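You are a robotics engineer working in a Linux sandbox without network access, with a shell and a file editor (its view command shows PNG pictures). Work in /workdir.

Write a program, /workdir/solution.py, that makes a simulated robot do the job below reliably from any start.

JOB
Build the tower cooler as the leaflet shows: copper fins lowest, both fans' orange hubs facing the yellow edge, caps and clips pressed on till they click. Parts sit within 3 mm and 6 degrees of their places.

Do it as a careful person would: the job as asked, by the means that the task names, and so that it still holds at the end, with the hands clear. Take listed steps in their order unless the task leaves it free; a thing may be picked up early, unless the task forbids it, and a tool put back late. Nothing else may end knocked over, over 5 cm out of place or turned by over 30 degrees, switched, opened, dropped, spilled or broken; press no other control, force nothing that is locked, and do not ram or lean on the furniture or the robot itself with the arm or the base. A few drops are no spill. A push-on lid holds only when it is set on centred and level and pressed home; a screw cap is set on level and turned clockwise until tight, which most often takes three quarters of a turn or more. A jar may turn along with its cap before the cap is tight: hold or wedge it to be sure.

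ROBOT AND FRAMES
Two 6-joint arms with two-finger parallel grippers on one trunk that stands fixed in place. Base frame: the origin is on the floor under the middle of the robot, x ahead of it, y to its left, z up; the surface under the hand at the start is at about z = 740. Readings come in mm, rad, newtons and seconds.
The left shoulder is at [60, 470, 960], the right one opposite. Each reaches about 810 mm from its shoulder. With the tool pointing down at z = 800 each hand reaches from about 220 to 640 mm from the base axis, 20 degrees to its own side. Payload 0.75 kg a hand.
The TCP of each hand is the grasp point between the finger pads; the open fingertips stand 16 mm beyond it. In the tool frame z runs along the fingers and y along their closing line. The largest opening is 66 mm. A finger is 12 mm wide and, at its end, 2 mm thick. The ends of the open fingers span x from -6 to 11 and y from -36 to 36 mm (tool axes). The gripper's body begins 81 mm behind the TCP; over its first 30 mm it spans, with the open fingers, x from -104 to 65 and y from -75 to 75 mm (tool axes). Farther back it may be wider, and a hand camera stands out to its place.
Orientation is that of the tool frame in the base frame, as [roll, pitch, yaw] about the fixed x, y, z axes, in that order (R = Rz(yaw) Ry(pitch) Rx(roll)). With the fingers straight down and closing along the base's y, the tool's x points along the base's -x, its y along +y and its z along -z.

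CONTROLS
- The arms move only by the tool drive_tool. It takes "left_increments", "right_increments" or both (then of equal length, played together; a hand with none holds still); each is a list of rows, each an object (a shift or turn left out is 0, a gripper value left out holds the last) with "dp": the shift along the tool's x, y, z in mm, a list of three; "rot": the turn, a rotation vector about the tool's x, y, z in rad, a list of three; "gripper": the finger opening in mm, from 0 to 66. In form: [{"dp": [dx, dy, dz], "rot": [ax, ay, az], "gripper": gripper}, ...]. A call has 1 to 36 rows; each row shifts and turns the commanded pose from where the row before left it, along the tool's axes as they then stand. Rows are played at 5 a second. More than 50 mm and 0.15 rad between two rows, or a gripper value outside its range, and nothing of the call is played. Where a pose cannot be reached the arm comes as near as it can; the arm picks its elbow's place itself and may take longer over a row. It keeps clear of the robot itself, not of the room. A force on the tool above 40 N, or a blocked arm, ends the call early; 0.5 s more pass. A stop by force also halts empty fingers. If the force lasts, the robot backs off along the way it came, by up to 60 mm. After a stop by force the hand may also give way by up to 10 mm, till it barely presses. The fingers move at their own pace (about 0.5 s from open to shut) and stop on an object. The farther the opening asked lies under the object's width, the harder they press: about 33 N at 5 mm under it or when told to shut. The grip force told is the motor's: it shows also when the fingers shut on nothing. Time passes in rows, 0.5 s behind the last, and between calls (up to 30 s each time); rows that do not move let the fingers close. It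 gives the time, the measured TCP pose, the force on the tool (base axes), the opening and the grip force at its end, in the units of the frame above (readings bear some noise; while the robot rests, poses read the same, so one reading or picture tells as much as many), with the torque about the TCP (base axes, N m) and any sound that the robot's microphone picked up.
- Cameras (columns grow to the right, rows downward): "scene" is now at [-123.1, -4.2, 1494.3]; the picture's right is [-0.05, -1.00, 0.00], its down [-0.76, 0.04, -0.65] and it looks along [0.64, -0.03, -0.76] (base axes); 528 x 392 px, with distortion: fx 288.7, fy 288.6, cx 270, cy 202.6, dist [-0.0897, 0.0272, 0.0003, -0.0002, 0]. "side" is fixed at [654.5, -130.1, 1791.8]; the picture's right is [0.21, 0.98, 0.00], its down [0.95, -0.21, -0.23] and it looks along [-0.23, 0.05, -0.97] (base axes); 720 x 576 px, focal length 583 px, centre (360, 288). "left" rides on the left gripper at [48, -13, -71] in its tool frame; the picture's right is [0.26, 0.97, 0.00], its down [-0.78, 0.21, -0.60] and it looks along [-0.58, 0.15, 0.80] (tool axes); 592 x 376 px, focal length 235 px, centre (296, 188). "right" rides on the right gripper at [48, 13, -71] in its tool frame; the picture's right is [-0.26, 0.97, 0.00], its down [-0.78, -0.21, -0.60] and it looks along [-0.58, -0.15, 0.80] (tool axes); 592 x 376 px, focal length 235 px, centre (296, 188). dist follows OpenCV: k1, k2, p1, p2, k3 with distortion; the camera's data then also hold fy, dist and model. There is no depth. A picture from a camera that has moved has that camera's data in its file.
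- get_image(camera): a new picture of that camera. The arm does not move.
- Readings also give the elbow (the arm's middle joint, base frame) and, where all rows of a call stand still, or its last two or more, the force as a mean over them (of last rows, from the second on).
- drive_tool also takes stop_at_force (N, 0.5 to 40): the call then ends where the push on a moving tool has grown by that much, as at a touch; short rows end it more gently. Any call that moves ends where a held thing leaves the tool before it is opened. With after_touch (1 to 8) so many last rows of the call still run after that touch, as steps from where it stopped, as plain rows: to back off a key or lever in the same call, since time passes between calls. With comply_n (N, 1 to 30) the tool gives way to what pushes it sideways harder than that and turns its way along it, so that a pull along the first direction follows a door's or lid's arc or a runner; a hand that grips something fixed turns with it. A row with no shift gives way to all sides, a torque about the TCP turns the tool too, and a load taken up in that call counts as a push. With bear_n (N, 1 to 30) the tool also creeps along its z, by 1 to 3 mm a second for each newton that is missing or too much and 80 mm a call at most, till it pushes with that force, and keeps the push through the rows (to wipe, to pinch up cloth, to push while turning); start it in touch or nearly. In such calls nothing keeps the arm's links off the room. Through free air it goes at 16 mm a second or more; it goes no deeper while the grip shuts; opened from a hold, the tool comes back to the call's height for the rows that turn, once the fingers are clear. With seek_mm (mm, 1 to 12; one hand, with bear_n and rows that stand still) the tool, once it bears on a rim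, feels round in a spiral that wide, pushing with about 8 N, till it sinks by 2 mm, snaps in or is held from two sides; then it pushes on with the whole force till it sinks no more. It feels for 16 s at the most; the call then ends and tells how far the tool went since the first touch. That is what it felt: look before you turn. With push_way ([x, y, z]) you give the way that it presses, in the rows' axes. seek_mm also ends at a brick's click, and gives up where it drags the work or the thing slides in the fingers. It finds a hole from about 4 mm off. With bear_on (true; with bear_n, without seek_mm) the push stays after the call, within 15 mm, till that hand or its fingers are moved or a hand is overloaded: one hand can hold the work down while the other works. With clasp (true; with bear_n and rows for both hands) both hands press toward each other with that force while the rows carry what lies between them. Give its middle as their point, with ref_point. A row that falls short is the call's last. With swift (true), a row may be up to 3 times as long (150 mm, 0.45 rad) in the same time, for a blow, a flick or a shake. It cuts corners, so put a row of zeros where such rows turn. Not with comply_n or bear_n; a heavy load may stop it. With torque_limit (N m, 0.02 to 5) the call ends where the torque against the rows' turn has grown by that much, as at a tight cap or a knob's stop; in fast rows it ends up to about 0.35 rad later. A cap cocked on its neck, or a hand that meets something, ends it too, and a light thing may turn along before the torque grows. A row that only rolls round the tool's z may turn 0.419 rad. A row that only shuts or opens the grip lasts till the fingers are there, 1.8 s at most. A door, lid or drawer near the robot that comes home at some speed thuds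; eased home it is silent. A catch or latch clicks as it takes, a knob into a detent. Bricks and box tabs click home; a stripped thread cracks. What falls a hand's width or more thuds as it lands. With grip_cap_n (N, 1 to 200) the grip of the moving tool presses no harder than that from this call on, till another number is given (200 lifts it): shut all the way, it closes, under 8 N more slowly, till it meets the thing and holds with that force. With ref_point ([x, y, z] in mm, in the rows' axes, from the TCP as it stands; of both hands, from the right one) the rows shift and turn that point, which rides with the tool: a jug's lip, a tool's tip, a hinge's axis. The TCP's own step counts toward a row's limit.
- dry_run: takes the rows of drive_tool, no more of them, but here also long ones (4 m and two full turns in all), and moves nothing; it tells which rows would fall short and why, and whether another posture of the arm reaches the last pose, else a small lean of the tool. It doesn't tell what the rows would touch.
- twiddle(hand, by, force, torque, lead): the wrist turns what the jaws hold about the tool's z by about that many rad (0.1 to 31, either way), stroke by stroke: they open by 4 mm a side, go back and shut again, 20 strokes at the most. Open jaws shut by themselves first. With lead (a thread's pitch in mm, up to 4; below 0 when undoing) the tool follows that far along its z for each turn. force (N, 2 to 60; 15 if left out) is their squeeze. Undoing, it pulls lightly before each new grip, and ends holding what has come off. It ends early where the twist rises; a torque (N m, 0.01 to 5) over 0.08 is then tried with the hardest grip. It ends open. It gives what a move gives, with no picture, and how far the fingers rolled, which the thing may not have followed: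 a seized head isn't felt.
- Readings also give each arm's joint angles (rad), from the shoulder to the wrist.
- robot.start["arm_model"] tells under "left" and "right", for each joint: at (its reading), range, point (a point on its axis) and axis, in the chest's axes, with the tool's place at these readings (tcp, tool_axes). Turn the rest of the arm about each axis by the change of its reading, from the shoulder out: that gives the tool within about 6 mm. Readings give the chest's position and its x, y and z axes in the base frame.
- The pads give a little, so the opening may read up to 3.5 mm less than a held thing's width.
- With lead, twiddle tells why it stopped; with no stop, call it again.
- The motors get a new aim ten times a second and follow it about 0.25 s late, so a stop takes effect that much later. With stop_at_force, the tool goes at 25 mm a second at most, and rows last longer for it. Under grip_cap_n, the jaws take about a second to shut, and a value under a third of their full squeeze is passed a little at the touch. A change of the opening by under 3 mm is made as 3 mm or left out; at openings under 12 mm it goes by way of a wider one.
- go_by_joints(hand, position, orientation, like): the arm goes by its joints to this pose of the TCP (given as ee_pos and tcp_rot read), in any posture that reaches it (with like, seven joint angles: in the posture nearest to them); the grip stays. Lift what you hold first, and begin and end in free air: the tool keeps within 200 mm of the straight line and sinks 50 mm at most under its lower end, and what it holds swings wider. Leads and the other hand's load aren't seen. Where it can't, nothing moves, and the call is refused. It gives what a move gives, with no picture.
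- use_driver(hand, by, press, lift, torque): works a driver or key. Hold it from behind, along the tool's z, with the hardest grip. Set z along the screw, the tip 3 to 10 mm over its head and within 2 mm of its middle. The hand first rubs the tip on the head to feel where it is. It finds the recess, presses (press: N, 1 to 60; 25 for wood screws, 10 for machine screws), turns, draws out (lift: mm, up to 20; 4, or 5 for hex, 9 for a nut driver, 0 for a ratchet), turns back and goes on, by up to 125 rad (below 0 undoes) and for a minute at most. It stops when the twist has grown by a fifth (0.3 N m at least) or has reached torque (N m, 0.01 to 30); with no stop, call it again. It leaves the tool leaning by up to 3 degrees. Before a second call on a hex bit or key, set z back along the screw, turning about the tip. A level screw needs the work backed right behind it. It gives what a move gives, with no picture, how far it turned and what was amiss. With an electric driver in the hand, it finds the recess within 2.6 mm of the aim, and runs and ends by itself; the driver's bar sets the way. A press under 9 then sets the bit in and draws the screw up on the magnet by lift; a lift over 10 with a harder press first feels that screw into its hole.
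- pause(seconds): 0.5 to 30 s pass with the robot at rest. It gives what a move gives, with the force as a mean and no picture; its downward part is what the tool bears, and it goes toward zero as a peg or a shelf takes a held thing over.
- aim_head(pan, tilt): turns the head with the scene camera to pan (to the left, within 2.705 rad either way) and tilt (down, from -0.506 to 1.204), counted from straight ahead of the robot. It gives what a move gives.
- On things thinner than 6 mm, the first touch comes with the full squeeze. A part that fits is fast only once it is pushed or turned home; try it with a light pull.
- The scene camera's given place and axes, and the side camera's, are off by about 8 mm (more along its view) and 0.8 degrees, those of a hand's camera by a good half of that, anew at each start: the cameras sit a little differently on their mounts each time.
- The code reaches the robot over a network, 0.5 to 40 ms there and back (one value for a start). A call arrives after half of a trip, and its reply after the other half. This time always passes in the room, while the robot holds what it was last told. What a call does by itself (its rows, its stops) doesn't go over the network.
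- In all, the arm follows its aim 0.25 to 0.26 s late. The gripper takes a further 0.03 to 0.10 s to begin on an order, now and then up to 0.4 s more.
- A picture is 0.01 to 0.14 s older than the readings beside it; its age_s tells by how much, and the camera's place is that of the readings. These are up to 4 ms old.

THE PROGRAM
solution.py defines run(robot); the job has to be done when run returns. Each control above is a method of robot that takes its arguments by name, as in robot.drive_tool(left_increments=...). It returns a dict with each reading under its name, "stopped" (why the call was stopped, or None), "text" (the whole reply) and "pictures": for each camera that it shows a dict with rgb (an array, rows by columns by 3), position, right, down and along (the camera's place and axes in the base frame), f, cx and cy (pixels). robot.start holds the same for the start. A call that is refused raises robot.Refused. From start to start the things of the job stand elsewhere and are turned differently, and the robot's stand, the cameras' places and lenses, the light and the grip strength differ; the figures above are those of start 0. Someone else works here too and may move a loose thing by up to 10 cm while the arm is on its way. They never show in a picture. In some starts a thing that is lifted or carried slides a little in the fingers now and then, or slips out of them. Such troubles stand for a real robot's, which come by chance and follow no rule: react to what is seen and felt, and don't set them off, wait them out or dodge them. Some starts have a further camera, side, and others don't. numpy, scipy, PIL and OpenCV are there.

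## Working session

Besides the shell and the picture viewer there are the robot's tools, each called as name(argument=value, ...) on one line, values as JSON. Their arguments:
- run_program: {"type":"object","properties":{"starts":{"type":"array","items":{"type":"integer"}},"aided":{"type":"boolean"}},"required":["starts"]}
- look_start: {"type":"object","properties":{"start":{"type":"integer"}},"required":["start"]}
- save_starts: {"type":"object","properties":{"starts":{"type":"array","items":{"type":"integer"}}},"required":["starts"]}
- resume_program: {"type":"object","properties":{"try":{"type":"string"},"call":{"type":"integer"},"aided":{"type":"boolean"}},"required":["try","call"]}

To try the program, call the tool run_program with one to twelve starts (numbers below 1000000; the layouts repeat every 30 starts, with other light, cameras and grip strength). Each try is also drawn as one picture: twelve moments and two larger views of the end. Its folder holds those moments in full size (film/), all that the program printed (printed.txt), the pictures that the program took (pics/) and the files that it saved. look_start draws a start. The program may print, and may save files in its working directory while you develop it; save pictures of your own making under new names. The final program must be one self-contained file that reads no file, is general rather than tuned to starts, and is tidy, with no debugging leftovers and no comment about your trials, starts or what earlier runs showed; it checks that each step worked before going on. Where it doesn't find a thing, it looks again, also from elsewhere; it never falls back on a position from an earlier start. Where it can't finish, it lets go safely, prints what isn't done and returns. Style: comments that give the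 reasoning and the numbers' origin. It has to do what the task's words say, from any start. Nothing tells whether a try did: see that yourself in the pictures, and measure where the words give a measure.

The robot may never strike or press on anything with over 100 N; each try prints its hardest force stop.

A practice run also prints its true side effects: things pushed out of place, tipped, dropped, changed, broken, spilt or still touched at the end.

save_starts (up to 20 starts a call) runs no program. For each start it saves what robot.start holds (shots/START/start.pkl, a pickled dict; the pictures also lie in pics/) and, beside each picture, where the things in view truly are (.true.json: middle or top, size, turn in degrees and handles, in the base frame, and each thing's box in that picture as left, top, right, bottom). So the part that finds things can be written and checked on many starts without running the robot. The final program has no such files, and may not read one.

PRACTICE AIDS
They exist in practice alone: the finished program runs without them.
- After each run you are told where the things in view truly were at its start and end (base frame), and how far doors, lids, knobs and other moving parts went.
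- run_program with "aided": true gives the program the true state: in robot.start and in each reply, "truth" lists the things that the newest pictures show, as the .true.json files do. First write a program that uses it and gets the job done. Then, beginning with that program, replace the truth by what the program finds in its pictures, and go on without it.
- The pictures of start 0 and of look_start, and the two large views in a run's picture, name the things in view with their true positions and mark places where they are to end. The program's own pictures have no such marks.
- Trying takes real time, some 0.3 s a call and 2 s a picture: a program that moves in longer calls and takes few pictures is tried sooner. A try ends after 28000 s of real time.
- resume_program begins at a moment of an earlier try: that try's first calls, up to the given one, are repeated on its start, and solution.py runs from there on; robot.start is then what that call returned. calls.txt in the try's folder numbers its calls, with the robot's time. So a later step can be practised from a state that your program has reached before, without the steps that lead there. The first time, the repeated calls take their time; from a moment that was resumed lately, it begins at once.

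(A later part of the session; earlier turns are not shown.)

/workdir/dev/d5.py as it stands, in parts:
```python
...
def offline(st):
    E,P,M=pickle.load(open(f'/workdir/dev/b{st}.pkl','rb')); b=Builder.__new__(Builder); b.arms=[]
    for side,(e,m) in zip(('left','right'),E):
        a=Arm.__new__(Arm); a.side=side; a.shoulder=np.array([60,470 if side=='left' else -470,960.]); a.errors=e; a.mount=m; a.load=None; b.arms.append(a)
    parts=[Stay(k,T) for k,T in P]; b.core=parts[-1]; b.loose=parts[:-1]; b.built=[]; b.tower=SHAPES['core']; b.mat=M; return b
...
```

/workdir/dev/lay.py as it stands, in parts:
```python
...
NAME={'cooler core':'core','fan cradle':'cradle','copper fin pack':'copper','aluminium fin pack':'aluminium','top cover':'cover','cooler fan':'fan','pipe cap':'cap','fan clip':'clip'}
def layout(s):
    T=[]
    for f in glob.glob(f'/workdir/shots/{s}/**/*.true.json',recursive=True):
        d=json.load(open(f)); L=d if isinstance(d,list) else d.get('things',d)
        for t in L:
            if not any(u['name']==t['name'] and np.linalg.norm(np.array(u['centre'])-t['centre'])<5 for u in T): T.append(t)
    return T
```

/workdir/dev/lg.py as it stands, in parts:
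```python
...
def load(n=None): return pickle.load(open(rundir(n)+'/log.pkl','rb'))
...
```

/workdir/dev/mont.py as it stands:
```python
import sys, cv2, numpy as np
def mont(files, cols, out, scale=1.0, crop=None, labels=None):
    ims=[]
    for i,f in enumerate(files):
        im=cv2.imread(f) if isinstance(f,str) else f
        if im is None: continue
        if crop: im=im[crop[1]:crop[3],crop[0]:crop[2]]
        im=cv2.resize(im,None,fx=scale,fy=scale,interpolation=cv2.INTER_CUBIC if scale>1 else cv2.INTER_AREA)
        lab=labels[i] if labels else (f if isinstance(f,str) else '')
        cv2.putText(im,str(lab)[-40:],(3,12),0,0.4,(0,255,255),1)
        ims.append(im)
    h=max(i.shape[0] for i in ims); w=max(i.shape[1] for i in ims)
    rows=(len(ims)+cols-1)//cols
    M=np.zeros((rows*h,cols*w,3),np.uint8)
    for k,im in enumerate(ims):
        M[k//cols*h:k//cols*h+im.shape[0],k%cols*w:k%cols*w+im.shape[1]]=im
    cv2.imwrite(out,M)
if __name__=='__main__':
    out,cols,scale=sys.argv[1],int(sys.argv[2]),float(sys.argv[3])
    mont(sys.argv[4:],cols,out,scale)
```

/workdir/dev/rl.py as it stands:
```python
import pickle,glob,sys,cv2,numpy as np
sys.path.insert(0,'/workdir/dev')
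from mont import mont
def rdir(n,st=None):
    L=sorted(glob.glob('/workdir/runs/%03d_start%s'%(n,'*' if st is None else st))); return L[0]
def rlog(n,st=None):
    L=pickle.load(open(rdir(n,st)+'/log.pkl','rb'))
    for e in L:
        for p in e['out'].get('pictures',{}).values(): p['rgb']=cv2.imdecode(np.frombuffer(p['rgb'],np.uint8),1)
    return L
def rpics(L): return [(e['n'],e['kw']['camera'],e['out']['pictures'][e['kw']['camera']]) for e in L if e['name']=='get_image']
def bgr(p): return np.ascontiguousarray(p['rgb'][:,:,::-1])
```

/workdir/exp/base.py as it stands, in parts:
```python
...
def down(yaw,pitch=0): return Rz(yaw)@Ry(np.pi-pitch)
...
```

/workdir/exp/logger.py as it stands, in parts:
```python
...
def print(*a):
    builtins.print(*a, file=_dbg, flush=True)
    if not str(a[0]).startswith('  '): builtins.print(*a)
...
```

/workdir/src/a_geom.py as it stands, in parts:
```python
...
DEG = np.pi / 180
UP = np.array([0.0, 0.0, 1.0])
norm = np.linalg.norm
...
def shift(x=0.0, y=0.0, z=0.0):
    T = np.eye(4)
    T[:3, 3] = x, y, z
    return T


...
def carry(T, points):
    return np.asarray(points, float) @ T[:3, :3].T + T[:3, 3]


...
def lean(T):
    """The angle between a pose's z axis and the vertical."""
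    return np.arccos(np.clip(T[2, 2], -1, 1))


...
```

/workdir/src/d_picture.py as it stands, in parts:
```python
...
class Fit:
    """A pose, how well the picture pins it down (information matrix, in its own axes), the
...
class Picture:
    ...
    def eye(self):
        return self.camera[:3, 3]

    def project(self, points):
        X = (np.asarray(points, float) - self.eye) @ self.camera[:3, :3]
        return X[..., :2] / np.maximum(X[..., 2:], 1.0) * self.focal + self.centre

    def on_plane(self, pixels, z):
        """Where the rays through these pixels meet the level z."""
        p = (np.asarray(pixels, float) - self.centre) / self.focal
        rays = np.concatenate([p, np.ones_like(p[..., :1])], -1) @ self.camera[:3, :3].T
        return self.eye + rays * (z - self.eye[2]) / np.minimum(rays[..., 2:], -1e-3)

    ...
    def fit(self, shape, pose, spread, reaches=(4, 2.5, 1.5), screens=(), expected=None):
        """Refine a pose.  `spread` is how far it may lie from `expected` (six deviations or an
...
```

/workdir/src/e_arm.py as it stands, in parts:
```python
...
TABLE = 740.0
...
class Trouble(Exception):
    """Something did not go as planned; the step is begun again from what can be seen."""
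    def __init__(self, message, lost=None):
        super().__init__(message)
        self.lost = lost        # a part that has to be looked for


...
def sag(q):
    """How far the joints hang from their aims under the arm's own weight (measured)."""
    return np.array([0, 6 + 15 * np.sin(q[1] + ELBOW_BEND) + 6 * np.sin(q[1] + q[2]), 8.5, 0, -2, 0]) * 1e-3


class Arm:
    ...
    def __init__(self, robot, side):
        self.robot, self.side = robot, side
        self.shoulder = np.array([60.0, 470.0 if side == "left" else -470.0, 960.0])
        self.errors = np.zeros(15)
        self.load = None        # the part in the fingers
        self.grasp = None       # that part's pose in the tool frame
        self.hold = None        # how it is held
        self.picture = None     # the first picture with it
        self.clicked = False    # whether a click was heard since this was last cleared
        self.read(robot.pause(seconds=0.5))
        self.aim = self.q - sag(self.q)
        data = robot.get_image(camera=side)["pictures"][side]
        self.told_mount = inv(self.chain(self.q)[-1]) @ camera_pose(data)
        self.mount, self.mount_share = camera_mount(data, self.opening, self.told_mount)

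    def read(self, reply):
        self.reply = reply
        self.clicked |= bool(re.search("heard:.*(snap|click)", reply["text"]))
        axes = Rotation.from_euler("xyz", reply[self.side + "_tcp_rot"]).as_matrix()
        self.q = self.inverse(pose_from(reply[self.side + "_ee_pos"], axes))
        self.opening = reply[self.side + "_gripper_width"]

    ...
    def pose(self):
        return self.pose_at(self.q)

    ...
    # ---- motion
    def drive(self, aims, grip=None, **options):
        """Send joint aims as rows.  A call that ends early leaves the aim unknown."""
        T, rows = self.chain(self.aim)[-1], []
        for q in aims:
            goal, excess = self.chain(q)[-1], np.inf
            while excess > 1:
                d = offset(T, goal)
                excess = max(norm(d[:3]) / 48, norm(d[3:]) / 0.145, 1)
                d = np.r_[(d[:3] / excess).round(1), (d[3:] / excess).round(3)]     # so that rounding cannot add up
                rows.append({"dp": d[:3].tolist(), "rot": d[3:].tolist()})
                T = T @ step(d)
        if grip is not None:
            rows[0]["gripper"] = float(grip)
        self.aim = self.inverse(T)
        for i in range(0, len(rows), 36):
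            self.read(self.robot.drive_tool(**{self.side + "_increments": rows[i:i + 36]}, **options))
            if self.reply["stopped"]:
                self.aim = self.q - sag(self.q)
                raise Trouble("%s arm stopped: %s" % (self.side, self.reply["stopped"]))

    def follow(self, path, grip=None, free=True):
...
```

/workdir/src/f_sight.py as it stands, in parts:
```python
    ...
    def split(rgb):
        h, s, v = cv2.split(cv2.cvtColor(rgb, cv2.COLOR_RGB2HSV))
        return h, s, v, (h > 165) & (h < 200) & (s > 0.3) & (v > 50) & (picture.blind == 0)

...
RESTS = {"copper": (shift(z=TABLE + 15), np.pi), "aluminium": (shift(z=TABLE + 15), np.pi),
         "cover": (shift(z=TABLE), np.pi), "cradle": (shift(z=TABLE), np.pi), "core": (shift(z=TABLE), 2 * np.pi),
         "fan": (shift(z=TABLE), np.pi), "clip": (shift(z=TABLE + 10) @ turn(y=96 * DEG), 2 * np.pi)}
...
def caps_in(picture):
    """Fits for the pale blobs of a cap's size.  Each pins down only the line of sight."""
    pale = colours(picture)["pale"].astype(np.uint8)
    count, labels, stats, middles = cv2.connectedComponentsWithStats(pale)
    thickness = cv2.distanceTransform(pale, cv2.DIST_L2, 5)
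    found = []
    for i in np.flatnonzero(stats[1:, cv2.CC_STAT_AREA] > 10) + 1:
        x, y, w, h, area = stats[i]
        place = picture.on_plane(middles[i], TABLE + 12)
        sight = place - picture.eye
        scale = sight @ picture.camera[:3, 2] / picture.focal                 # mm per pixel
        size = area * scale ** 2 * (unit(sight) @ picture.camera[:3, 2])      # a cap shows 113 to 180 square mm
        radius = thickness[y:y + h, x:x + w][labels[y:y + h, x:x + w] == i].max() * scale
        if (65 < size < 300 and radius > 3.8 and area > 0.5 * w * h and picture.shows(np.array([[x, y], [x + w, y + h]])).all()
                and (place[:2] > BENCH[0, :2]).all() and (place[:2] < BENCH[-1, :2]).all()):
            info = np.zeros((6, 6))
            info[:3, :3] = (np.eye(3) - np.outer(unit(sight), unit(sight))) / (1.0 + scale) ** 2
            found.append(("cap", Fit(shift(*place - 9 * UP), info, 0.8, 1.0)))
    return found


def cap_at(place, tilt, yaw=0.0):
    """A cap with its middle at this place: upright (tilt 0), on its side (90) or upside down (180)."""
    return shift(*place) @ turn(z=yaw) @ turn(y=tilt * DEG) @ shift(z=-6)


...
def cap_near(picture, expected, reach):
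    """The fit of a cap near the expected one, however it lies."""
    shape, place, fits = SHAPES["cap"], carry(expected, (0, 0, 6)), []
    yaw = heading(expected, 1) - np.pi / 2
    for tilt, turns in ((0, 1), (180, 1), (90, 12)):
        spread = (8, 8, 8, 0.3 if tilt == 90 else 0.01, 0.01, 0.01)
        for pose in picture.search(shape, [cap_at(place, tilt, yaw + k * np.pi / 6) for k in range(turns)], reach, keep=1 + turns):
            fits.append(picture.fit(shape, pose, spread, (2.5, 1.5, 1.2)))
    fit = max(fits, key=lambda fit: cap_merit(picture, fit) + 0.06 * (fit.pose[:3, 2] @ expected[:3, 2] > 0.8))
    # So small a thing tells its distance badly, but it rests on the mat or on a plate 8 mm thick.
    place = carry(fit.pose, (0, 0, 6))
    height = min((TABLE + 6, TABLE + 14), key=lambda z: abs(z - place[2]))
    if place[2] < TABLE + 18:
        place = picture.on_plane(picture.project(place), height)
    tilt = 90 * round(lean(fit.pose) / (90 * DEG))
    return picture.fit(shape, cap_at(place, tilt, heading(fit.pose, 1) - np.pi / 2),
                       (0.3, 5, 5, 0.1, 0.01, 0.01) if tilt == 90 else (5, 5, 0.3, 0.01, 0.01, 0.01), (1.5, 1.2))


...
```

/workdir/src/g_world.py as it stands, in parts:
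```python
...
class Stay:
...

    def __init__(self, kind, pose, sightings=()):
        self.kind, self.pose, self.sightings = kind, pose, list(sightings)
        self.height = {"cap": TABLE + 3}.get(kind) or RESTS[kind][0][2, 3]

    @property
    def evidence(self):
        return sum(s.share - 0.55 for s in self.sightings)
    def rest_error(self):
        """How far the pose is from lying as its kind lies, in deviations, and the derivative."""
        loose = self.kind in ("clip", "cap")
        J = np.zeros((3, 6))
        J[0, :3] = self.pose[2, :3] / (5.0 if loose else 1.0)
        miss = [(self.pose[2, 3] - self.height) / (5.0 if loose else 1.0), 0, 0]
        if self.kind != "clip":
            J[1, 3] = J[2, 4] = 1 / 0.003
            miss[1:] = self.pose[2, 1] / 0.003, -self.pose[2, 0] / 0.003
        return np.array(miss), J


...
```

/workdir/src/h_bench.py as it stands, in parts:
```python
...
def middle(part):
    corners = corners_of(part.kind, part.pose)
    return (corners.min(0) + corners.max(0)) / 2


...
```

View /workdir/start0/pics/000_side.png

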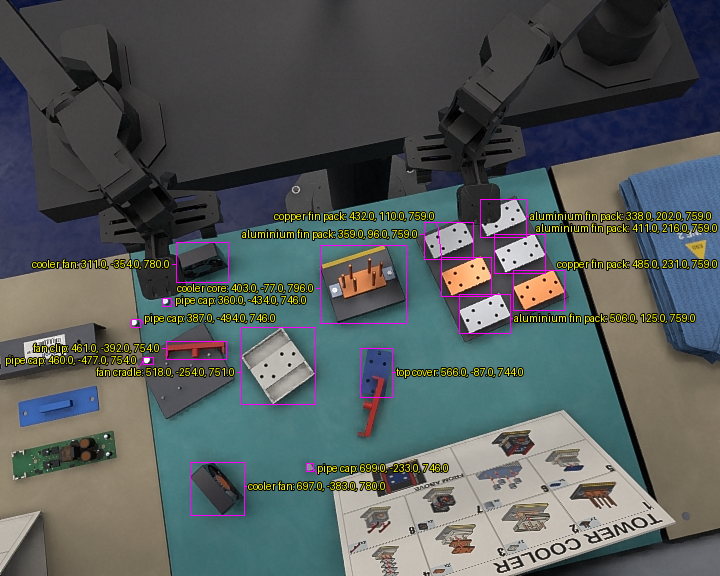

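```bash
cd /workdir; cat dev/d0.py dev/d5.py dev/cl.py dev/m5.py dev/lay.py; ls dev runs; cat shots/28/pics/000_scene.true.json | head -60
```

```text
import sys,pickle,time,glob; sys.path.insert(0,'/workdir/dev')
from rl import *
from lay import *
for f in sorted(glob.glob('/workdir/src/[a-z]_*.py')): exec(compile(open(f).read(),f,'exec'))
np.set_printoptions(precision=2,suppress=True,linewidth=200)
def tT(t): return shift(t['centre'][0],t['centre'][1],t['foot_top_z'][0])@turn(z=t['yaw']*DEG)
def draw(pic,sh,T,im=None,z=2,col=(0,255,0),screens=()):
    if im is None: im=cv2.resize(np.ascontiguousarray(pic.rgb[:,:,::-1]),None,fx=z,fy=z,interpolation=cv2.INTER_CUBIC)
    e=pic.edges_of(sh,T,screens)
    for u in pic.project(carry(T,e[:,:3])): cv2.circle(im,tuple(((u+.5)*z-.5).round().astype(int)),1 if z>1 else 0,col,-1)
    return im
class Fake:
    """replays a log for Arm construction and looks"""
    def __init__(s,L): s.L=L; s.i=0
    def nxt(s,name):
        while s.L[s.i]['name']!=name: s.i+=1
        s.i+=1; return s.L[s.i-1]['out']
    def pause(s,**k): return s.nxt('pause')
    def get_image(s,**k): return s.nxt('get_image')
def survey(n,st):
    L=rlog(n,st); r=Fake(L); arms={h:Arm(r,h) for h in('left','right')}; pics=[]
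    for i in range(r.i,len(L)):
        e=L[i]
        if e['name']=='get_image':
            a=arms[e['kw']['camera']]; r.i=i; p=a.look(); p.truth=e['out'].get('truth'); p.n=e['n']; pics.append(p)
        elif 'left_gripper_width' in e['out']:
            for a in arms.values(): a.opening=e['out'][a.side+'_gripper_width']
    return arms,pics
exec(open('/workdir/dev/d0.py').read())
def offline(st):
    E,P,M=pickle.load(open(f'/workdir/dev/b{st}.pkl','rb')); b=Builder.__new__(Builder); b.arms=[]
    for side,(e,m) in zip(('left','right'),E):
        a=Arm.__new__(Arm); a.side=side; a.shoulder=np.array([60,470 if side=='left' else -470,960.]); a.errors=e; a.mount=m; a.load=None; b.arms.append(a)
    parts=[Stay(k,T) for k,T in P]; b.core=parts[-1]; b.loose=parts[:-1]; b.built=[]; b.tower=SHAPES['core']; b.mat=M; return b
if __name__=='__main__':
  ims=[]
  for st in (0,5,12,18,19,26,27,28):
    b=offline(st); t=time.time(); print(st,end=' '); legs,swept=b.route(); t=time.time()-t
    P=b.picks(legs[0][0],b.core,limit=30) if legs else []
    print('   %.1f s'%t,len(P),[(round(c),round(g.pitch/DEG),g.hold.width.__round__(),len(n)) for c,g,n in P[:3]])
    im=cv2.cvtColor((b.mat*80+np.minimum(b.room(but=[p for p in b.standing() if p.kind not in('copper','aluminium')]),40)*3).astype(np.uint8),cv2.COLOR_GRAY2BGR)
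    for p in b.standing(): im[footprint(p.kind,p.pose),2]=255
    im[swept,0]=255
    ims.append(im.transpose(1,0,2)[::-1,::-1].copy())
  mont(ims,3,'/workdir/v/d5.png',1.5)
import sys; sys.path.insert(0,'/workdir/dev')
from rl import *
n,st,a=int(sys.argv[1]),int(sys.argv[2]),int(sys.argv[3]); b=int(sys.argv[4]) if len(sys.argv)>4 else 10**6
L=rlog(n,st); ims=[]; lab=[]
if a<0: a+=L[-1]['n']
for e in L:
    if not a<=e['n']<=b: continue
    o=e['out']
    if e['name']=='get_image': ims.append(bgr(o['pictures'][e['kw']['camera']])); lab.append(e['n']); print(e['n'],'pic',e['kw']['camera']); continue
    for h in('left','right'):
        if h+'_increments' in e['kw']:
            R=e['kw'][h+'_increments']; snd=[l for l in o['text'].split('\n') if 'sound' in l.lower() or 'heard' in l.lower() or 'click' in l.lower()]
            print(e['n'],h[0],len(R),'d',np.sum([r.get('dp',[0,0,0]) for r in R],0).round(1),'pos',o[h+'_ee_pos'],'F',o[h+'_force'],'w',o[h+'_gripper_width'],o[h+'_grasp_force'],{k:v for k,v in e['kw'].items() if 'incr' not in k} or '',o['stopped'] or '',snd or '')
if ims: mont(ims[-9:],3,'/workdir/v/cl.png',labels=lab[-9:])
exec(open('/workdir/dev/d0.py').read())
def pics_of(n,st,ns):
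    """pictures with calibrated camera poses, from the run's saved state"""
    f=sorted(glob.glob(f'/workdir/runs/{n:03d}_start{st}/state_*.pkl'),key=lambda f:int(f.split('_')[-1][:-4]))[-1]; d=pickle.load(open(f,'rb')); arms={}
    for a in d['arms']:
        A=Arm.__new__(Arm); A.__dict__.update(a); A.load=None; arms[a['side']]=A
    L=rlog(n,st); out={}
    for e in L:
        o=e['out']
        if 'left_gripper_width' in o:
            for A in arms.values(): A.opening=o[A.side+'_gripper_width']
        if e['name']=='get_image' and e['n'] in ns:
            A=arms[e['kw']['camera']]; A.robot=type('R',(),{'get_image':lambda s,**k:o})(); p=A.look(); p.tool=A.pose; p.opening=A.opening; p.truth=o.get('truth'); p.n=e['n']; out[e['n']]=p
    return out
def state(n,st,k): return pickle.load(open(f'/workdir/runs/{n:03d}_start{st}/state_{k}.pkl','rb'))
def tune(make,P,items,spread,steps=(0.8,0.4,0.2)):
    def score(P,upd=False):
        sh=make(**P); s=0
        for it in items:
            f=it[0].fit(sh,it[1],spread,(2.5,1.5)); s+=f.share
            if upd: it[1]=f.pose
        return s/len(items)
    for _ in range(3): best=score(P,True)
    print('start',round(best,3))
    for h in steps:
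        for _ in range(2):
            for k in P:
                for sg in (1,-1):
                    Q=dict(P); Q[k]=round(P[k]+sg*h,2); s=score(Q)
                    if s>best+0.001: P=Q; best=score(P,True); break
    print(round(best,3),P); return P
def crops(items,sh,f,z=4,w=110):
    ims=[]
    for p,T in items:
        im=draw(p,sh,T,z=z); c=np.clip(p.project(carry(T,np.vstack([s[2] for s in sh.solids]).mean(0))),(w,w),p.size-w).astype(int); ims.append(im[(c[1]-w)*z:(c[1]+w)*z,(c[0]-w)*z:(c[0]+w)*z])
    mont(ims,2 if len(ims)<5 else 3,f,1 if len(ims)<5 else .66)
import json,glob,numpy as np
NAME={'cooler core':'core','fan cradle':'cradle','copper fin pack':'copper','aluminium fin pack':'aluminium','top cover':'cover','cooler fan':'fan','pipe cap':'cap','fan clip':'clip'}
def layout(s):
    T=[]
    for f in glob.glob(f'/workdir/shots/{s}/**/*.true.json',recursive=True):
        d=json.load(open(f)); L=d if isinstance(d,list) else d.get('things',d)
        for t in L:
            if not any(u['name']==t['name'] and np.linalg.norm(np.array(u['centre'])-t['centre'])<5 for u in T): T.append(t)
    return T
dev:
b0.pkl
b12.pkl
b18.pkl
b19.pkl
b26.pkl
b27.pkl
b28.pkl
b5.pkl
c1.py
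c2.py
c3.py
c4.py
c5.py
c6.py
c7.py
c8.py
cal.pkl
cl.py
d0.py
d1.py
d2.pkl
d2.py
d3.py
d4.py
d5.py
h1.py
k1.py
lay.py
lg.py
m1.py
m2.py
m3.py
m4.py
m5.py
m6.py
m7.py
m8.py
m9.py
meas.py
mont.py
r1.py
rl.py

runs:
003_start0
004_start0
005_start19
006_start0
007_start0
007_start16
007_start24
007_start6
008_start2
009_start2
010_start2
011_start2
012_start2
013_start0
013_start12
013_start18
013_start19
013_start26
013_start27
013_start28
013_start5
014_start18
014_start26
015_start18
016_start18
016_start27
017_start27
018_start18
018_start27
019_start18
019_start27
020_start16
020_start29
021_start27
021_start28
{"time_s": 0.0, "things": [{"name": "cooler core", "centre": [504.0, 59.0, 796.0], "size": [130.0, 110.0, 112.0], "yaw": 71.0, "tilt": 0, "foot_top_z": [740.0, 852.0], "box": [260, 181, 306, 224]}, {"name": "fan cradle", "centre": [324.0, -60.0, 751.0], "size": [88.0, 102.0, 22.0], "yaw": 131.0, "tilt": 0, "foot_top_z": [740.0, 762.0], "box": [293, 235, 337, 275]}, {"name": "copper fin pack", "centre": [428.0, 259.0, 759.0], "size": [80.0, 44.0, 8.0], "yaw": -112.0, "tilt": 0, "foot_top_z": [755.0, 763.0], "box": [209, 204, 235, 224]}, {"name": "copper fin pack", "centre": [537.0, 332.0, 759.0], "size": [80.0, 44.0, 8.0], "yaw": -112.0, "tilt": 0, "foot_top_z": [755.0, 763.0], "box": [198, 181, 223, 197]}, {"name": "aluminium fin pack", "centre": [398.0, 388.0, 759.0], "size": [80.0, 44.0, 8.0], "yaw": -112.0, "tilt": 0, "foot_top_z": [755.0, 763.0], "box": [170, 207, 197, 227]}, {"name": "aluminium fin pack", "centre": [497.0, 232.0, 759.0], "size": [80.0, 44.0, 8.0], "yaw": -112.0, "tilt": 0, "foot_top_z": [755.0, 763.0], "box": [222, 191, 248, 209]}, {"name": "aluminium fin pack", "centre": [358.0, 287.0, 759.0], "size": [80.0, 44.0, 8.0], "yaw": -112.0, "tilt":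 0, "foot_top_z": [755.0, 763.0], "box": [195, 220, 223, 240]}, {"name": "aluminium fin pack", "centre": [468.0, 360.0, 759.0], "size": [80.0, 44.0, 8.0], "yaw": -112.0, "tilt": 0, "foot_top_z": [755.0, 763.0], "box": [185, 194, 211, 212]}, {"name": "top cover", "centre": [539.0, -97.0, 744.0], "size": [80.0, 44.0, 8.0], "yaw": -104.0, "tilt": 0, "foot_top_z": [740.0, 748.0], "box": [315, 196, 340, 210]}, {"name": "cooler fan", "centre": [531.0, -236.0, 780.0], "size": [80.0, 25.0, 80.0], "yaw": 44.0, "tilt": 0, "foot_top_z": [740.0, 820.0], "box": [356, 187, 383, 220]}, {"name": "cooler fan", "centre": [439.0, -99.0, 780.0], "size": [80.0, 25.0, 80.0], "yaw": 114.0, "tilt": 0, "foot_top_z": [740.0, 820.0], "box": [315, 207, 344, 232]}, {"name": "pipe cap", "centre": [392.0, -330.0, 746.0], "size": [12.0, 12.0, 12.0], "yaw": -159.0, "tilt": 90, "foot_top_z": [738.0, 753.0]}, {"name": "pipe cap", "centre": [378.0, -264.0, 754.0], "size": [12.0, 12.0, 12.0], "yaw": 44.0, "tilt": 0, "foot_top_z": [748.0, 760.0]}, {"name": "pipe cap", "centre": [546.0, -97.0, 754.0], "size": [12.0, 12.0, 12.0], "yaw": 17.0, "tilt": 0, "foot_top_z": [748.0, 760.0]}, {"name": "pipe cap", "centre": [275.0, -170.0, 746.0], "size": [12.0, 12.0, 12.0], "yaw": -145.0, "tilt": 0, "foot_top_z": [740.0, 752.0]}, {"name": "fan clip", "centre": [679.0, -201.0, 746.0], "size": [12.0, 103.0, 24.0], "yaw": 128.0, "tilt": 96, "foot_top_z": [739.0, 753.0], "box": [350, 179, 359, 187]}]}
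```

```bash
cd /workdir; sed -n '/^cover/,$p' runs/020_start16/debug.txt | cut -c1-170 | head -150
```

```text
cover 231
   measure cover 0.96 204 [ 2.42 -1.06 -0.5  -0.03 -0.03 -0.08]
   measure cover 0.87 204 [ 0.51 -0.11  0.31 -0.02  0.03 -0.05]
   pick cover right pitch 0 skew 0 miss [ 0.67 -0.8   0.79] width 43.0 44.1
   load cover 0.77 186 [-0.33 -0.02 -0.19  0.23  0.01 -0.16]
   vantage 0.8730717662945987 [-0. 75.  0.]
   load cover 0.82 185 [-0.02 -0.    0.14  0.22  0.1   0.09]
   measure core 0.77 344 [-3.46  0.42 -2.03 -0.06  0.47 -0.09]
   aim h 3 miss [-0.45  0.18  3.16]
   thread -12.952089358578633 [ 0.65 -0.74 -0.    0.26  0.12 -0.05]
   seated 2.2459322792914236 [ 0.71 -0.66 -0.    0.32  0.12 -0.02]
cap 254
   measure cap 0.83 73 [ 2.48  0.02 -0.06 -0.07  0.05 -0.  ]
   measure cap 0.86 72 [-0.39 -0.17  1.33 -0.07  0.09 -0.  ]
   pick cap right pitch 0 skew 0 miss [-0.07  0.14  0.33] width 11.0 12
   load cap 0.81 32 [ 0.55  0.22  0.52 -0.35  0.73  0.01]
   vantage 0.6660000902386445 [ 25.  -25.   -0.3]
   load cap 0.91 31 [-0.6  -0.25  1.09 -0.22  0.19  0.01]
   measure core 0.77 447 [ 0.47 -0.76 -0.2   0.26 -0.19  0.05]
   aim h 2 miss [-1.01 -0.05  1.22]
   on 11.742432385278107 [-3.73  0.33 -0.    0.05 -0.98  0.1 ]
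   vantage 0.6616423510901882 [ 25.   -25.    -0.33]
   load cap 0.75 33 [ 1.18  0.4  -1.41 -0.59  1.31  0.  ]
   measure core 0.77 454 [-0.21  0.17 -0.28  0.04  0.14 -0.  ]
   aim h 4.5 miss [-0.48  0.05  4.9 ]
   on 4.563625381840211 [-1.8  -0.87 -0.   -0.02 -0.44  0.11]
   push 4 [ 1.47  1.   -0.19] [1.2, 1.9, 6.5] 11.0 []
   push 8 [ 1.68  0.71 -1.22] [1.8, 1.1, 10.6] 11.0 ['heard: snap']
   push 12 [ 1.69  0.41 -1.4 ] [3.1, 4.1, 13.3] 11.0 []
   push 16 [ 1.12 -0.57 -5.14] [2.3, 2.3, 14.6] 11.6 []
   push 10 [ 0.51  0.2  -0.02] [1.6, 1.9, 12.8] 0.0 []
   push 15 [ 0.51  0.1  -0.02] [2.1, 2.6, 16.6] 0.0 []
   push 20 [ 0.42  0.   -0.32] [0.7, -0.4, 19.8] 0.0 []
   push 25 [ 0.52 -0.2  -0.42] [2.6, 4.3, 27.6] 0.0 []
   push 30 [ 0.63 -0.3  -0.31] [3.2, 3.6, 31.0] 0.0 []
   push 34 [ 0.64 -0.39 -0.41] [4.0, 5.2, 33.8] 0.0 []
   clicked False
cap 303
   measure cap 0.84 73 [ 1.7  -0.31  0.46 -0.01  0.15  0.  ]
   measure cap 0.84 72 [ 0.13 -0.35  0.7  -0.    0.   -0.01]
   pick cap right pitch 0 skew 0 miss [-1.42 -0.01 -0.34] width 10.8 12
   load cap 0.88 32 [ 0.07  0.02  1.21 -0.15  0.54 -0.  ]
   vantage 0.6715519217761418 [25.   -0.   -0.07]
   load cap 0.89 32 [-0.41  0.01  0.72 -0.03  0.15  0.  ]
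   measure core 0.74 391 [ 0.15 -0.19  0.18 -0.04 -0.09  0.09]
   aim h 4.5 miss [-0.06 -0.19  4.34]
   on 10.241386526246288 [-4.01  0.64 -0.    0.05 -1.2  -0.1 ]
   vantage 0.6712582487883252 [25.   -0.   -0.17]
   load cap 0.65 28 [ 2.24  0.65 -0.13 -0.08  0.5   0.01]
   measure core 0.75 384 [-0.07  0.01 -0.13  0.02 -0.01 -0.13]
   aim h 4.5 miss [ 0.37 -0.26  4.15]
   on 6.4761769534729865 [-3.14 -0.19 -0.   -0.1  -0.64  0.21]
   push 4 [ 1.18  1.97 -1.1 ] [0.6, 1.0, 0.4] 10.9 []
   push 8 [ 1.    1.19 -3.31] [2.2, 4.0, 6.0] 10.7 []
   push 12 [ 1.    0.69 -3.43] [2.8, 4.4, 10.9] 10.7 ['heard: snap']
   push 16 [ 1.    0.2  -3.75] [2.3, 2.9, 13.7] 10.7 []
   push 10 [-0.23  0.7   0.01] [2.7, 5.5, 13.5] 0.0 []
   push 15 [-0.42  0.4  -0.09] [2.4, 5.9, 17.1] 0.0 []
   push 20 [-0.32  0.3  -0.08] [1.5, 2.1, 18.2] 0.0 []
   push 25 [-0.19  0.11 -0.05] [4.0, 6.6, 26.0] 0.0 []
   push 30 [-0.06 -0.08 -0.02] [5.6, 6.3, 31.3] 0.0 []
   push 34 [ 0.34  0.11 -0.02] [1.8, 4.6, 32.8] 0.0 []
   clicked False
cap 350
   measure cap 0.79 73 [ 1.83 -0.89 -1.04 -0.08  0.06 -0.  ]
   measure cap 0.85 72 [ 0.8   0.28 -0.55  0.02  0.05 -0.01]
   pick cap right pitch 0 skew 0 miss [-0.96  0.22 -1.75] width 10.9 12
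   load cap 0.85 31 [-0.12  0.    1.48 -0.15  0.36 -0.  ]
   vantage 0.6757153896760074 [-0.  0. -0.]
   load cap 0.9 31 [-0.27 -0.1   0.32 -0.12  0.36 -0.  ]
   measure core 0.76 393 [ 0.18 -0.08  0.25 -0.13 -0.1   0.04]
   aim h 4.5 miss [-0.45  0.14  4.7 ]
   on 6.353590785202755 [-0.01 -0.67 -0.    0.08 -0.26  0.27]
   push 4 [ 0.24 -0.62  0.09] [-1.9, -1.9, 5.7] 10.9 []
   push 8 [ 0.26 -0.62 -0.9 ] [0.4, 1.2, 9.5] 10.9 ['heard: snap']
   push 12 [ 0.26 -0.62 -1.  ] [0.8, 2.0, 14.2] 10.9 []
   push 16 [ 0.37 -1.3  -3.96] [2.7, 2.2, 14.5] 11.0 []
   push 10 [ 0.13 -0.19 -0.1 ] [-0.7, -2.1, 11.9] 0.0 []
   push 15 [ 0.26 -0.29 -0.07] [0.6, 0.0, 19.6] 0.0 []
   push 20 [ 0.37 -0.49 -0.06] [2.9, 0.8, 22.4] 0.0 []
   push 25 [ 0.69 -0.89 -0.24] [2.9, 2.5, 27.5] 0.0 []
   push 30 [ 0.7  -0.99 -0.24] [0.5, -0.4, 29.5] 0.0 []
   push 34 [ 0.8  -1.09 -0.24] [1.8, 1.5, 35.7] 0.0 []
   clicked False
cap 388
   measure cap 0.83 73 [ 1.44 -0.83 -0.06 -0.05  0.1  -7.96]
   measure cap 0.91 73 [ 1.13  0.4  -1.18  0.08  0.02  0.  ]
   pick cap right pitch 15 skew 0 miss [0.98 0.8  1.94] width 11.1 12
   load cap 0.85 26 [-0.37  0.02  1.2  -0.27  0.39  0.02]
   vantage 0.7276255897250677 [24.12 -0.01 -6.58]
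   load cap 0.94 26 [-0.47 -0.21  0.4  -0.16  0.35 -0.01]
   measure core 0.66 353 [-0.54 -0.64 -0.92 -0.07  0.02  0.78]
   aim h 2 miss [0.03 0.45 1.86]
   on 6.346333525732575 [-1.24  0.15 -0.   -0.06 -0.03  0.28]
   push 4 [-0.57 -0.57 -0.02] [-0.3, -1.2, 5.0] 11.1 []
   push 8 [-0.36 -0.57 -0.01] [-1.1, -0.2, 10.2] 11.1 []
   push 12 [-0.12 -0.69 -0.78] [-0.6, 0.4, 14.8] 11.1 []
   push 16 [-0.33 -0.87 -2.73] [0.3, 0.0, 15.6] 11.1 []
   push 10 [ 1.9  -1.65  0.01] [-0.4, -2.9, 17.0] 0.0 []
   push 15 [ 1.81 -1.85 -0.09] [-0.2, -2.5, 20.6] 0.0 []
   push 20 [ 2.03 -2.06 -0.07] [-0.3, -2.4, 27.4] 0.0 []
   push 25 [ 1.96 -2.56 -0.26] [0.7, -3.1, 30.4] 0.0 []
   push 30 [ 2.09 -2.76 -0.35] [0.2, -0.6, 36.5] 0.0 []
right arm stopped: stopped in row 2 (right hand): the force on the tool passed its limit at 41 N (the readings are from after the stop); the commanded pose is now the mea
   push 34 [ 1.39 -1.86 -0.03] [-0.8, -0.1, 0.1] 0.0 []
   clicked False
fan 428
   measure fan 0.96 146 [ 0.81  0.26 -0.13 -0.16 -0.01  0.31]
   measure fan 0.78 300 [-0.04 -0.04  0.82 -0.09 -0.01 -0.03]
   pick fan left pitch 15 skew 0 miss [0.32 1.66 0.39] width 24.3 25
   load fan 0.77 232 [ 0.95 -1.72  0.91 -1.14 -0.72  0.33]
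   put miss [ 0.13  0.61 -2.94]
   measure fan 0.79 146 [ 1.19 -0.36 -0.69 -0.   -0.13 -0.19]
   measure fan 0.81 271 [-0.72  0.37  0.35 -0.1  -0.13  0.15]
   pick fan left pitch 0 skew 0 miss [0.5  0.36 0.25] width 24.2 25
   load fan 0.82 190 [-0.24  0.39 -0.2   0.34 -0.03  0.04]
   vantage 0.842097590714448 [25.   50.   -0.08]
   load fan 0.89 192 [ 0.01 -0.24 -0.13 -0.14 -0.06  0.04]
   measure core 0.56 538 [ 2.58  0.17  5.21 -0.38 -0.5  -0.12]
   aim h 6 miss [0.36 0.11 5.18]
   past -14.321065777646481 [-0.13  0.39 -0.   -0.01  0.26 -0.12]
   seated 3.238849450546695 [-0.47 -0.01 -0.    0.1  -0.36 -0.25]
fan 468
   measure fan 0.84 146 [ 1.58  0.21  0.21 -0.06  0.07 -0.12]
   measure fan 0.83 271 [ 0.46  0.27  0.47  0.    0.13 -0.1 ]
   pick fan right pitch 0 skew 0 miss [ 0.52  1.16 -1.07] width 24.2 25
   load fan 0.91 186 [ 0.3  -1.    0.59 -0.72 -0.15  0.3 ]
   vantage 0.799198224776442 [0. 0. 0.]
   load fan 0.93 122 [-0.04 -0.04  0.24 -0.05 -0.04 -0.08]
   measure core 0.74 305 [-2.14  1.67 -2.14  0.34  0.63 -0.73]
   aim h 4.5 miss [-0.4  -0.03  4.34]
   past -12.864403864903352 [ 0.74 -0.34 -0.    0.05  0.02  0.02]
   seated 12.015492732939265 [-0.69 -1.68 -0.    0.98 -0.21 -0.05]
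   vantage 0.7992502681284562 [ 0. -0.  0.]
   load fan 0.73 118 [-1.47  0.83  1.04  0.39  1.22 -0.36]
   measure core 0.7 255 [-0.1   0.3   0.1   0.04  0.03  0.09]
   aim h 2 miss [-0.16 -0.9   0.98]
   past -14.34502127055839 [-0.46 -0.79 -0.    0.42 -0.12  0.1 ]
   seated 12.648929713002303 [-1.89 -1.73 -0.    1.46 -0.29 -0.09]
   vantage 0.7986428789462056 [-0.  0.  0.]
   load fan 0.81 119 [-0.76  0.4  -0.21  0.25  0.42 -0.53]
   measure core 0.71 284 [ 0.17 -0.35 -0.51 -0.01 -0.01 -0.11]
   aim h 4.5 miss [0.1  0.08 5.4 ]
   past -13.697232276698855 [-1.57  0.48 -0.    0.   -0.16 -0.15]
   seated -0.9397869763981817 [ 1.32 -0.99  0.    0.27 -0.29 -0.23]
clip 522
   measure clip 0.72 178 [-2.19  1.65  0.38  0.28 -2.33 -1.38]
   measure clip 0.79 148 [ 2.4   0.77  0.59  0.04 -4.68  1.94]
   pick clip right pitch 0 skew 0 miss [0.12 0.35 0.49] width 9.0 8
   load clip 0.58 93 [-1.14 -0.55  0.36 -0.94 -0.36  0.39]
```

```bash
cd /workdir; python - <<'E'
import sys; sys.path.insert(0,'dev')
from lay import *
import collections
C=collections.defaultdict(list)
for s in range(30):
    for t in layout(s):
        C[NAME[t['name']],t['tilt'],tuple(t['foot_top_z'])].append(s)
for k in sorted(C): print(k,len(C[k]),C[k] if len(C[k])<8 else '')
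E
python - <<'E'
import sys; sys.path.insert(0,'/workdir/dev')
from rl import *
L=rlog(20,16)
print(L[300]['out']['text'])
E
```

```text
('aluminium', 0, (755.0, 763.0)) 120 
('cap', 0, (740.0, 752.0)) 101 
('cap', 0, (748.0, 760.0)) 14 
('cap', 3, (747.0, 761.0)) 1 [3]
('cap', 3, (748.0, 761.0)) 1 [18]
('cap', 90, (738.0, 753.0)) 2 [27, 28]
('clip', 70, (738.0, 761.0)) 1 [8]
('clip', 90, (739.0, 760.0)) 1 [17]
('clip', 90, (739.0, 761.0)) 1 [18]
('clip', 90, (739.0, 766.0)) 1 [5]
('clip', 93, (739.0, 764.0)) 1 [14]
('clip', 93, (747.0, 760.0)) 1 [15]
('clip', 96, (739.0, 753.0)) 21 
('clip', 96, (747.0, 761.0)) 4 [0, 1, 16, 27]
('copper', 0, (755.0, 763.0)) 60 
('core', 0, (740.0, 852.0)) 30 
('cover', 0, (740.0, 748.0)) 30 
('cradle', 0, (740.0, 762.0)) 30 
('fan', 0, (740.0, 820.0)) 60 
clock: 409.9
left_ee_pos: [268.8, 512.0, 960.2]
left_tcp_rot: [-3.11, 0.014, 3.028]
left_force: [0.7, -0.1, 0.6]
left_torque: [0.03, 0.02, 0.03]
left_gripper_width: 53.0
left_grasp_force: 0.0
left_joint angles: [-0.229, -0.431, 0.0, 2.334, 0.035, 1.237, -0.356]
left_elbow: [-10.0, 454.0, 1256.8]
right_ee_pos: [343.8, -9.4, 869.2]
right_tcp_rot: [-3.102, 0.003, -2.002]
right_force: [4.0, 5.2, 33.8]
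right_torque: [-0.13, 0.11, 0.0]
right_gripper_width: 0.0
right_grasp_force: 18.8
right_joint angles: [1.033, 0.749, 0.0, 1.059, -0.042, 1.328, -0.098]
right_elbow: [187.0, -257.0, 1139.0]
right joints allow a turn about the tool's z of: [3.142, -2.967]
chest position: [-0.2, 0.1, 960.0]
chest axes: [[1.0, 0.0, 0.0003], [0.0, 1.0, -0.0001], [-0.0003, 0.0001, 1.0]]
head pan, tilt: [-0.044, 0.995]
```

```bash
cd /workdir; cat > dev/t1.py <<'E'
exec(open('/workdir/dev/d5.py').read().split("if __name__")[0])
for st in (0,5,12,18,19,26,27,28):
    b=offline(st); T=layout(st); out=[]
    for p in b.loose:
        if p.kind in('cap','clip'):
            c=[t for t in T if NAME[t['name']]==p.kind]; m=middle(p); t=min(c,key=lambda t:norm(m-t['centre']))
            if norm(m-t['centre'])<20: out.append('%s%s'%(p.kind[1],(m-t['centre']).round(1))+('' if p.kind=='cap' else ' %d/%d'%(lean(p.pose)/DEG,t['tilt'])))
    print(st,*out)
E
python dev/t1.py; cat dev/m9.py
```

```text
0 l[ 6.   1.2 -1.6] 103/96 a[4.7 0.7 4. ] a[4.8 1.3 3.6] a[ 6.  -1.1  0.9] a[5.1 0.7 3.7]
5 l[-0.7 -0.3  0.3] 83/90 a[-0.2 -2.9  2.7] a[-0.4 -1.1  3.3] a[-0.1 -1.7  3.2] a[-0.  -1.4  2.5]
12 l[-4.1 -2.  -0.1] 99/96 a[-5.  -1.7  4.6] a[-4.4 -1.7  4.7] a[-4.6 -1.5  4.5] a[-4.3 -2.5  3.6]
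18 l[ 1.2  6.8 -1.3] 95/90 a[-1.7  8.3  3.4] a[-1.5  7.6  3.6] a[ 1.5  9.6 -0.1] a[-3.3  8.   2.6]
19 l[-4.  -1.4 -0.9] 93/96 a[-2.9 -2.3  3.5] a[-2.8 -2.   3.1] a[-3.5 -3.2  0.6] a[-3.8 -2.3  3.5]
26 l[ 3.1 -2.8  0.5] 95/96 a[ 1.4 -3.3  4.2] a[ 1.4 -3.1  4.7] a[ 0.9 -3.2  4.4] a[ 3.5 -1.9  5.1]
27 l[ 1.5 -2.6 -2.1] 104/96 a[-0.2 -1.6  3.8] a[-0.2 -1.8  4.1] a[-0.1 -1.3  3.2] a[ 1.3 -0.1  2.5]
28 l[-2.3 -0.8 -0.2] 98/96 a[-3.  -0.7  2.1] a[-3.5 -1.4  3.6] a[-2.  -1.1  2.2] a[-2.5 -0.9  4.4]
exec(open('/workdir/dev/m5.py').read())
def show(p,T):
    t=time.time(); f=cap_near(p,T,10); return '%.0f a%.0f z%.1f s%.2f m%.2f %.1fs'%(lean(f.pose)/DEG,heading(f.pose,2)/DEG,carry(f.pose,(0,0,6))[2]-746,f.share,cap_merit(p,f),time.time()-t)
for st in (27,28):
    pics=pics_of(21,st,range(41,60)); T=min([T for k,T in state(21,st,40)['parts'] if k=='cap'],key=lambda T:norm(T[:2,3]-(385,-330)))
    for n,p in pics.items(): print(st,n,show(p,T))
ns=(256,258,305,307,352,354,390,392); pics=pics_of(20,16,ns)
for m in ns:
    T=min([T for kk,T in state(20,16,254)['parts'] if kk=='cap'],key=lambda T:norm(T[:2,3]-pics[(m+2) if m in(256,305,352,390) else m].tool[:2,3])); print(m,show(pics[m],T))
L=rlog(19,18); st=state(19,18,149)
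```

```bash
cd /workdir; cp -r src src_v1; python - <<'E'
import re
def sub(f,a,b,n=1):
    s=open(f).read(); assert s.count(a)>=1,(f,a); open(f,'w').write(s.replace(a,b) if n==0 else s.replace(a,b,n))
# ---- sight
sub('src/f_sight.py','Fit(shift(*place - 9 * UP), info, 0.8, 1.0)','Fit(shift(*place - 12 * UP), info, 0.8, 1.0)')
sub('src/f_sight.py','''    # So small a thing tells its distance badly, but it rests on the mat or on a plate 8 mm thick.
    place = carry(fit.pose, (0, 0, 6))
    height = min((TABLE + 6, TABLE + 14), key=lambda z: abs(z - place[2]))
    if place[2] < TABLE + 18:
        place = picture.on_plane(picture.project(place), height)
    tilt = 90 * round(lean(fit.pose) / (90 * DEG))
''','''    # So small a thing tells its distance badly, so its height stays as expected.
    place, tilt = picture.on_plane(picture.project(carry(fit.pose, (0, 0, 6))), place[2]), tilt_of(fit.pose)
''')
sub('src/f_sight.py','''def cap_at(place''','''def tilt_of(pose):
    """Degrees: 0 for what is upright, 90 for what lies on its side, 180 for what is upside down."""
    return 90 * round(lean(pose) / (90 * DEG))


def cap_at(place''')
sub('src/f_sight.py','''"""A cap with its middle at this place: upright (tilt 0), on its side (90) or upside down (180)."""''','''"""The pose of a cap with its middle at this place."""''')
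# ---- world
sub('src/g_world.py','''    def __init__(self, kind, pose, sightings=()):
        self.kind, self.pose, self.sightings = kind, pose, list(sightings)
        self.height = {"cap": TABLE + 3}.get(kind) or RESTS[kind][0][2, 3]
''','''    def __init__(self, kind, pose, sightings=()):
        self.kind, self.pose, self.sightings = kind, pose, list(sightings)
        self.height = TABLE + 3 if kind == "cap" else RESTS[kind][0][2, 3]
        self.flat = kind not in ("cap", "clip")     # whether it is known to lie level at that height
        self.failed = []                            # the hand's poses, in its frame, that did not take it
''')
sub('src/g_world.py','''        loose = self.kind in ("clip", "cap")
        J = np.zeros((3, 6))
        J[0, :3] = self.pose[2, :3] / (5.0 if loose else 1.0)
        miss = [(self.pose[2, 3] - self.height) / (5.0 if loose else 1.0), 0, 0]
        if self.kind != "clip":
            J[1, 3] = J[2, 4] = 1 / 0.003
            miss[1:] = self.pose[2, 1] / 0.003, -self.pose[2, 0] / 0.003
        return np.array(miss), J
''','''        up, usual = self.pose[2, :3], UP if self.kind == "cap" else RESTS[self.kind][0][2, :3]
        tilt = 0.003 if self.flat or self.kind == "cap" else 0.07 if self.kind == "clip" else 0.3
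        spread = np.array([1.0 if self.flat else 10.0, tilt, tilt, tilt])
        J = np.zeros((4, 6))
        J[0, :3], J[1:, 3:] = up, np.cross(np.eye(3), up)
        return np.r_[self.pose[2, 3] - self.height, up - usual] / spread, J / spread[:, None]
''')
# ---- arm
sub('src/e_arm.py','''            self.read(self.robot.drive_tool(**{self.side + "_increments": rows[i:i + 36]}, **options))
            if self.reply["stopped"]:
                self.aim = self.q - sag(self.q)
                raise Trouble("%s arm stopped: %s" % (self.side, self.reply["stopped"]))
''','''            self.read(self.robot.drive_tool(**{self.side + "_increments": rows[i:i + 36]}))
            if self.reply["stopped"]:
                self.aim = self.q - sag(self.q)
                raise Trouble("%s arm stopped: %s" % (self.side, self.reply["stopped"][:110]))
        if self.load is not None and not self.holds_on():
            raise Trouble("the %s has left the fingers" % self.load.kind)

    def holds_on(self):
        return self.opening > 0.6 * self.hold.width - 1
''')
sub('src/e_arm.py','def drive(self, aims, grip=None, **options):','def drive(self, aims, grip=None):')
sub('src/e_arm.py','''            rows[0]["gripper"] = float(grip)
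''','''            rows[0]["gripper"] = self.grip = float(grip)
''')
sub('src/e_arm.py','''        self.aim = self.q - sag(self.q)
        data =''','''        self.aim, self.grip = self.q - sag(self.q), self.opening     # what the motors were last told
        data =''')
E
python - <<'E'
import numpy as np
from scipy.spatial.transform import Rotation as R
# check the derivative: up = R^T z ; d up / d w
M=R.from_rotvec([.3,1.2,-.4]).as_matrix(); up=M[2]; w=np.array([1e-4,2e-4,-3e-4])
print(((M@R.from_rotvec(w).as_matrix())[2]-up)*1e4, np.cross(np.eye(3),up)@w*1e4)
E
```

```text
[-0.71606897 -2.48770497 -1.89715964] [-0.71663184 -2.48750268 -1.8972124 ]
```

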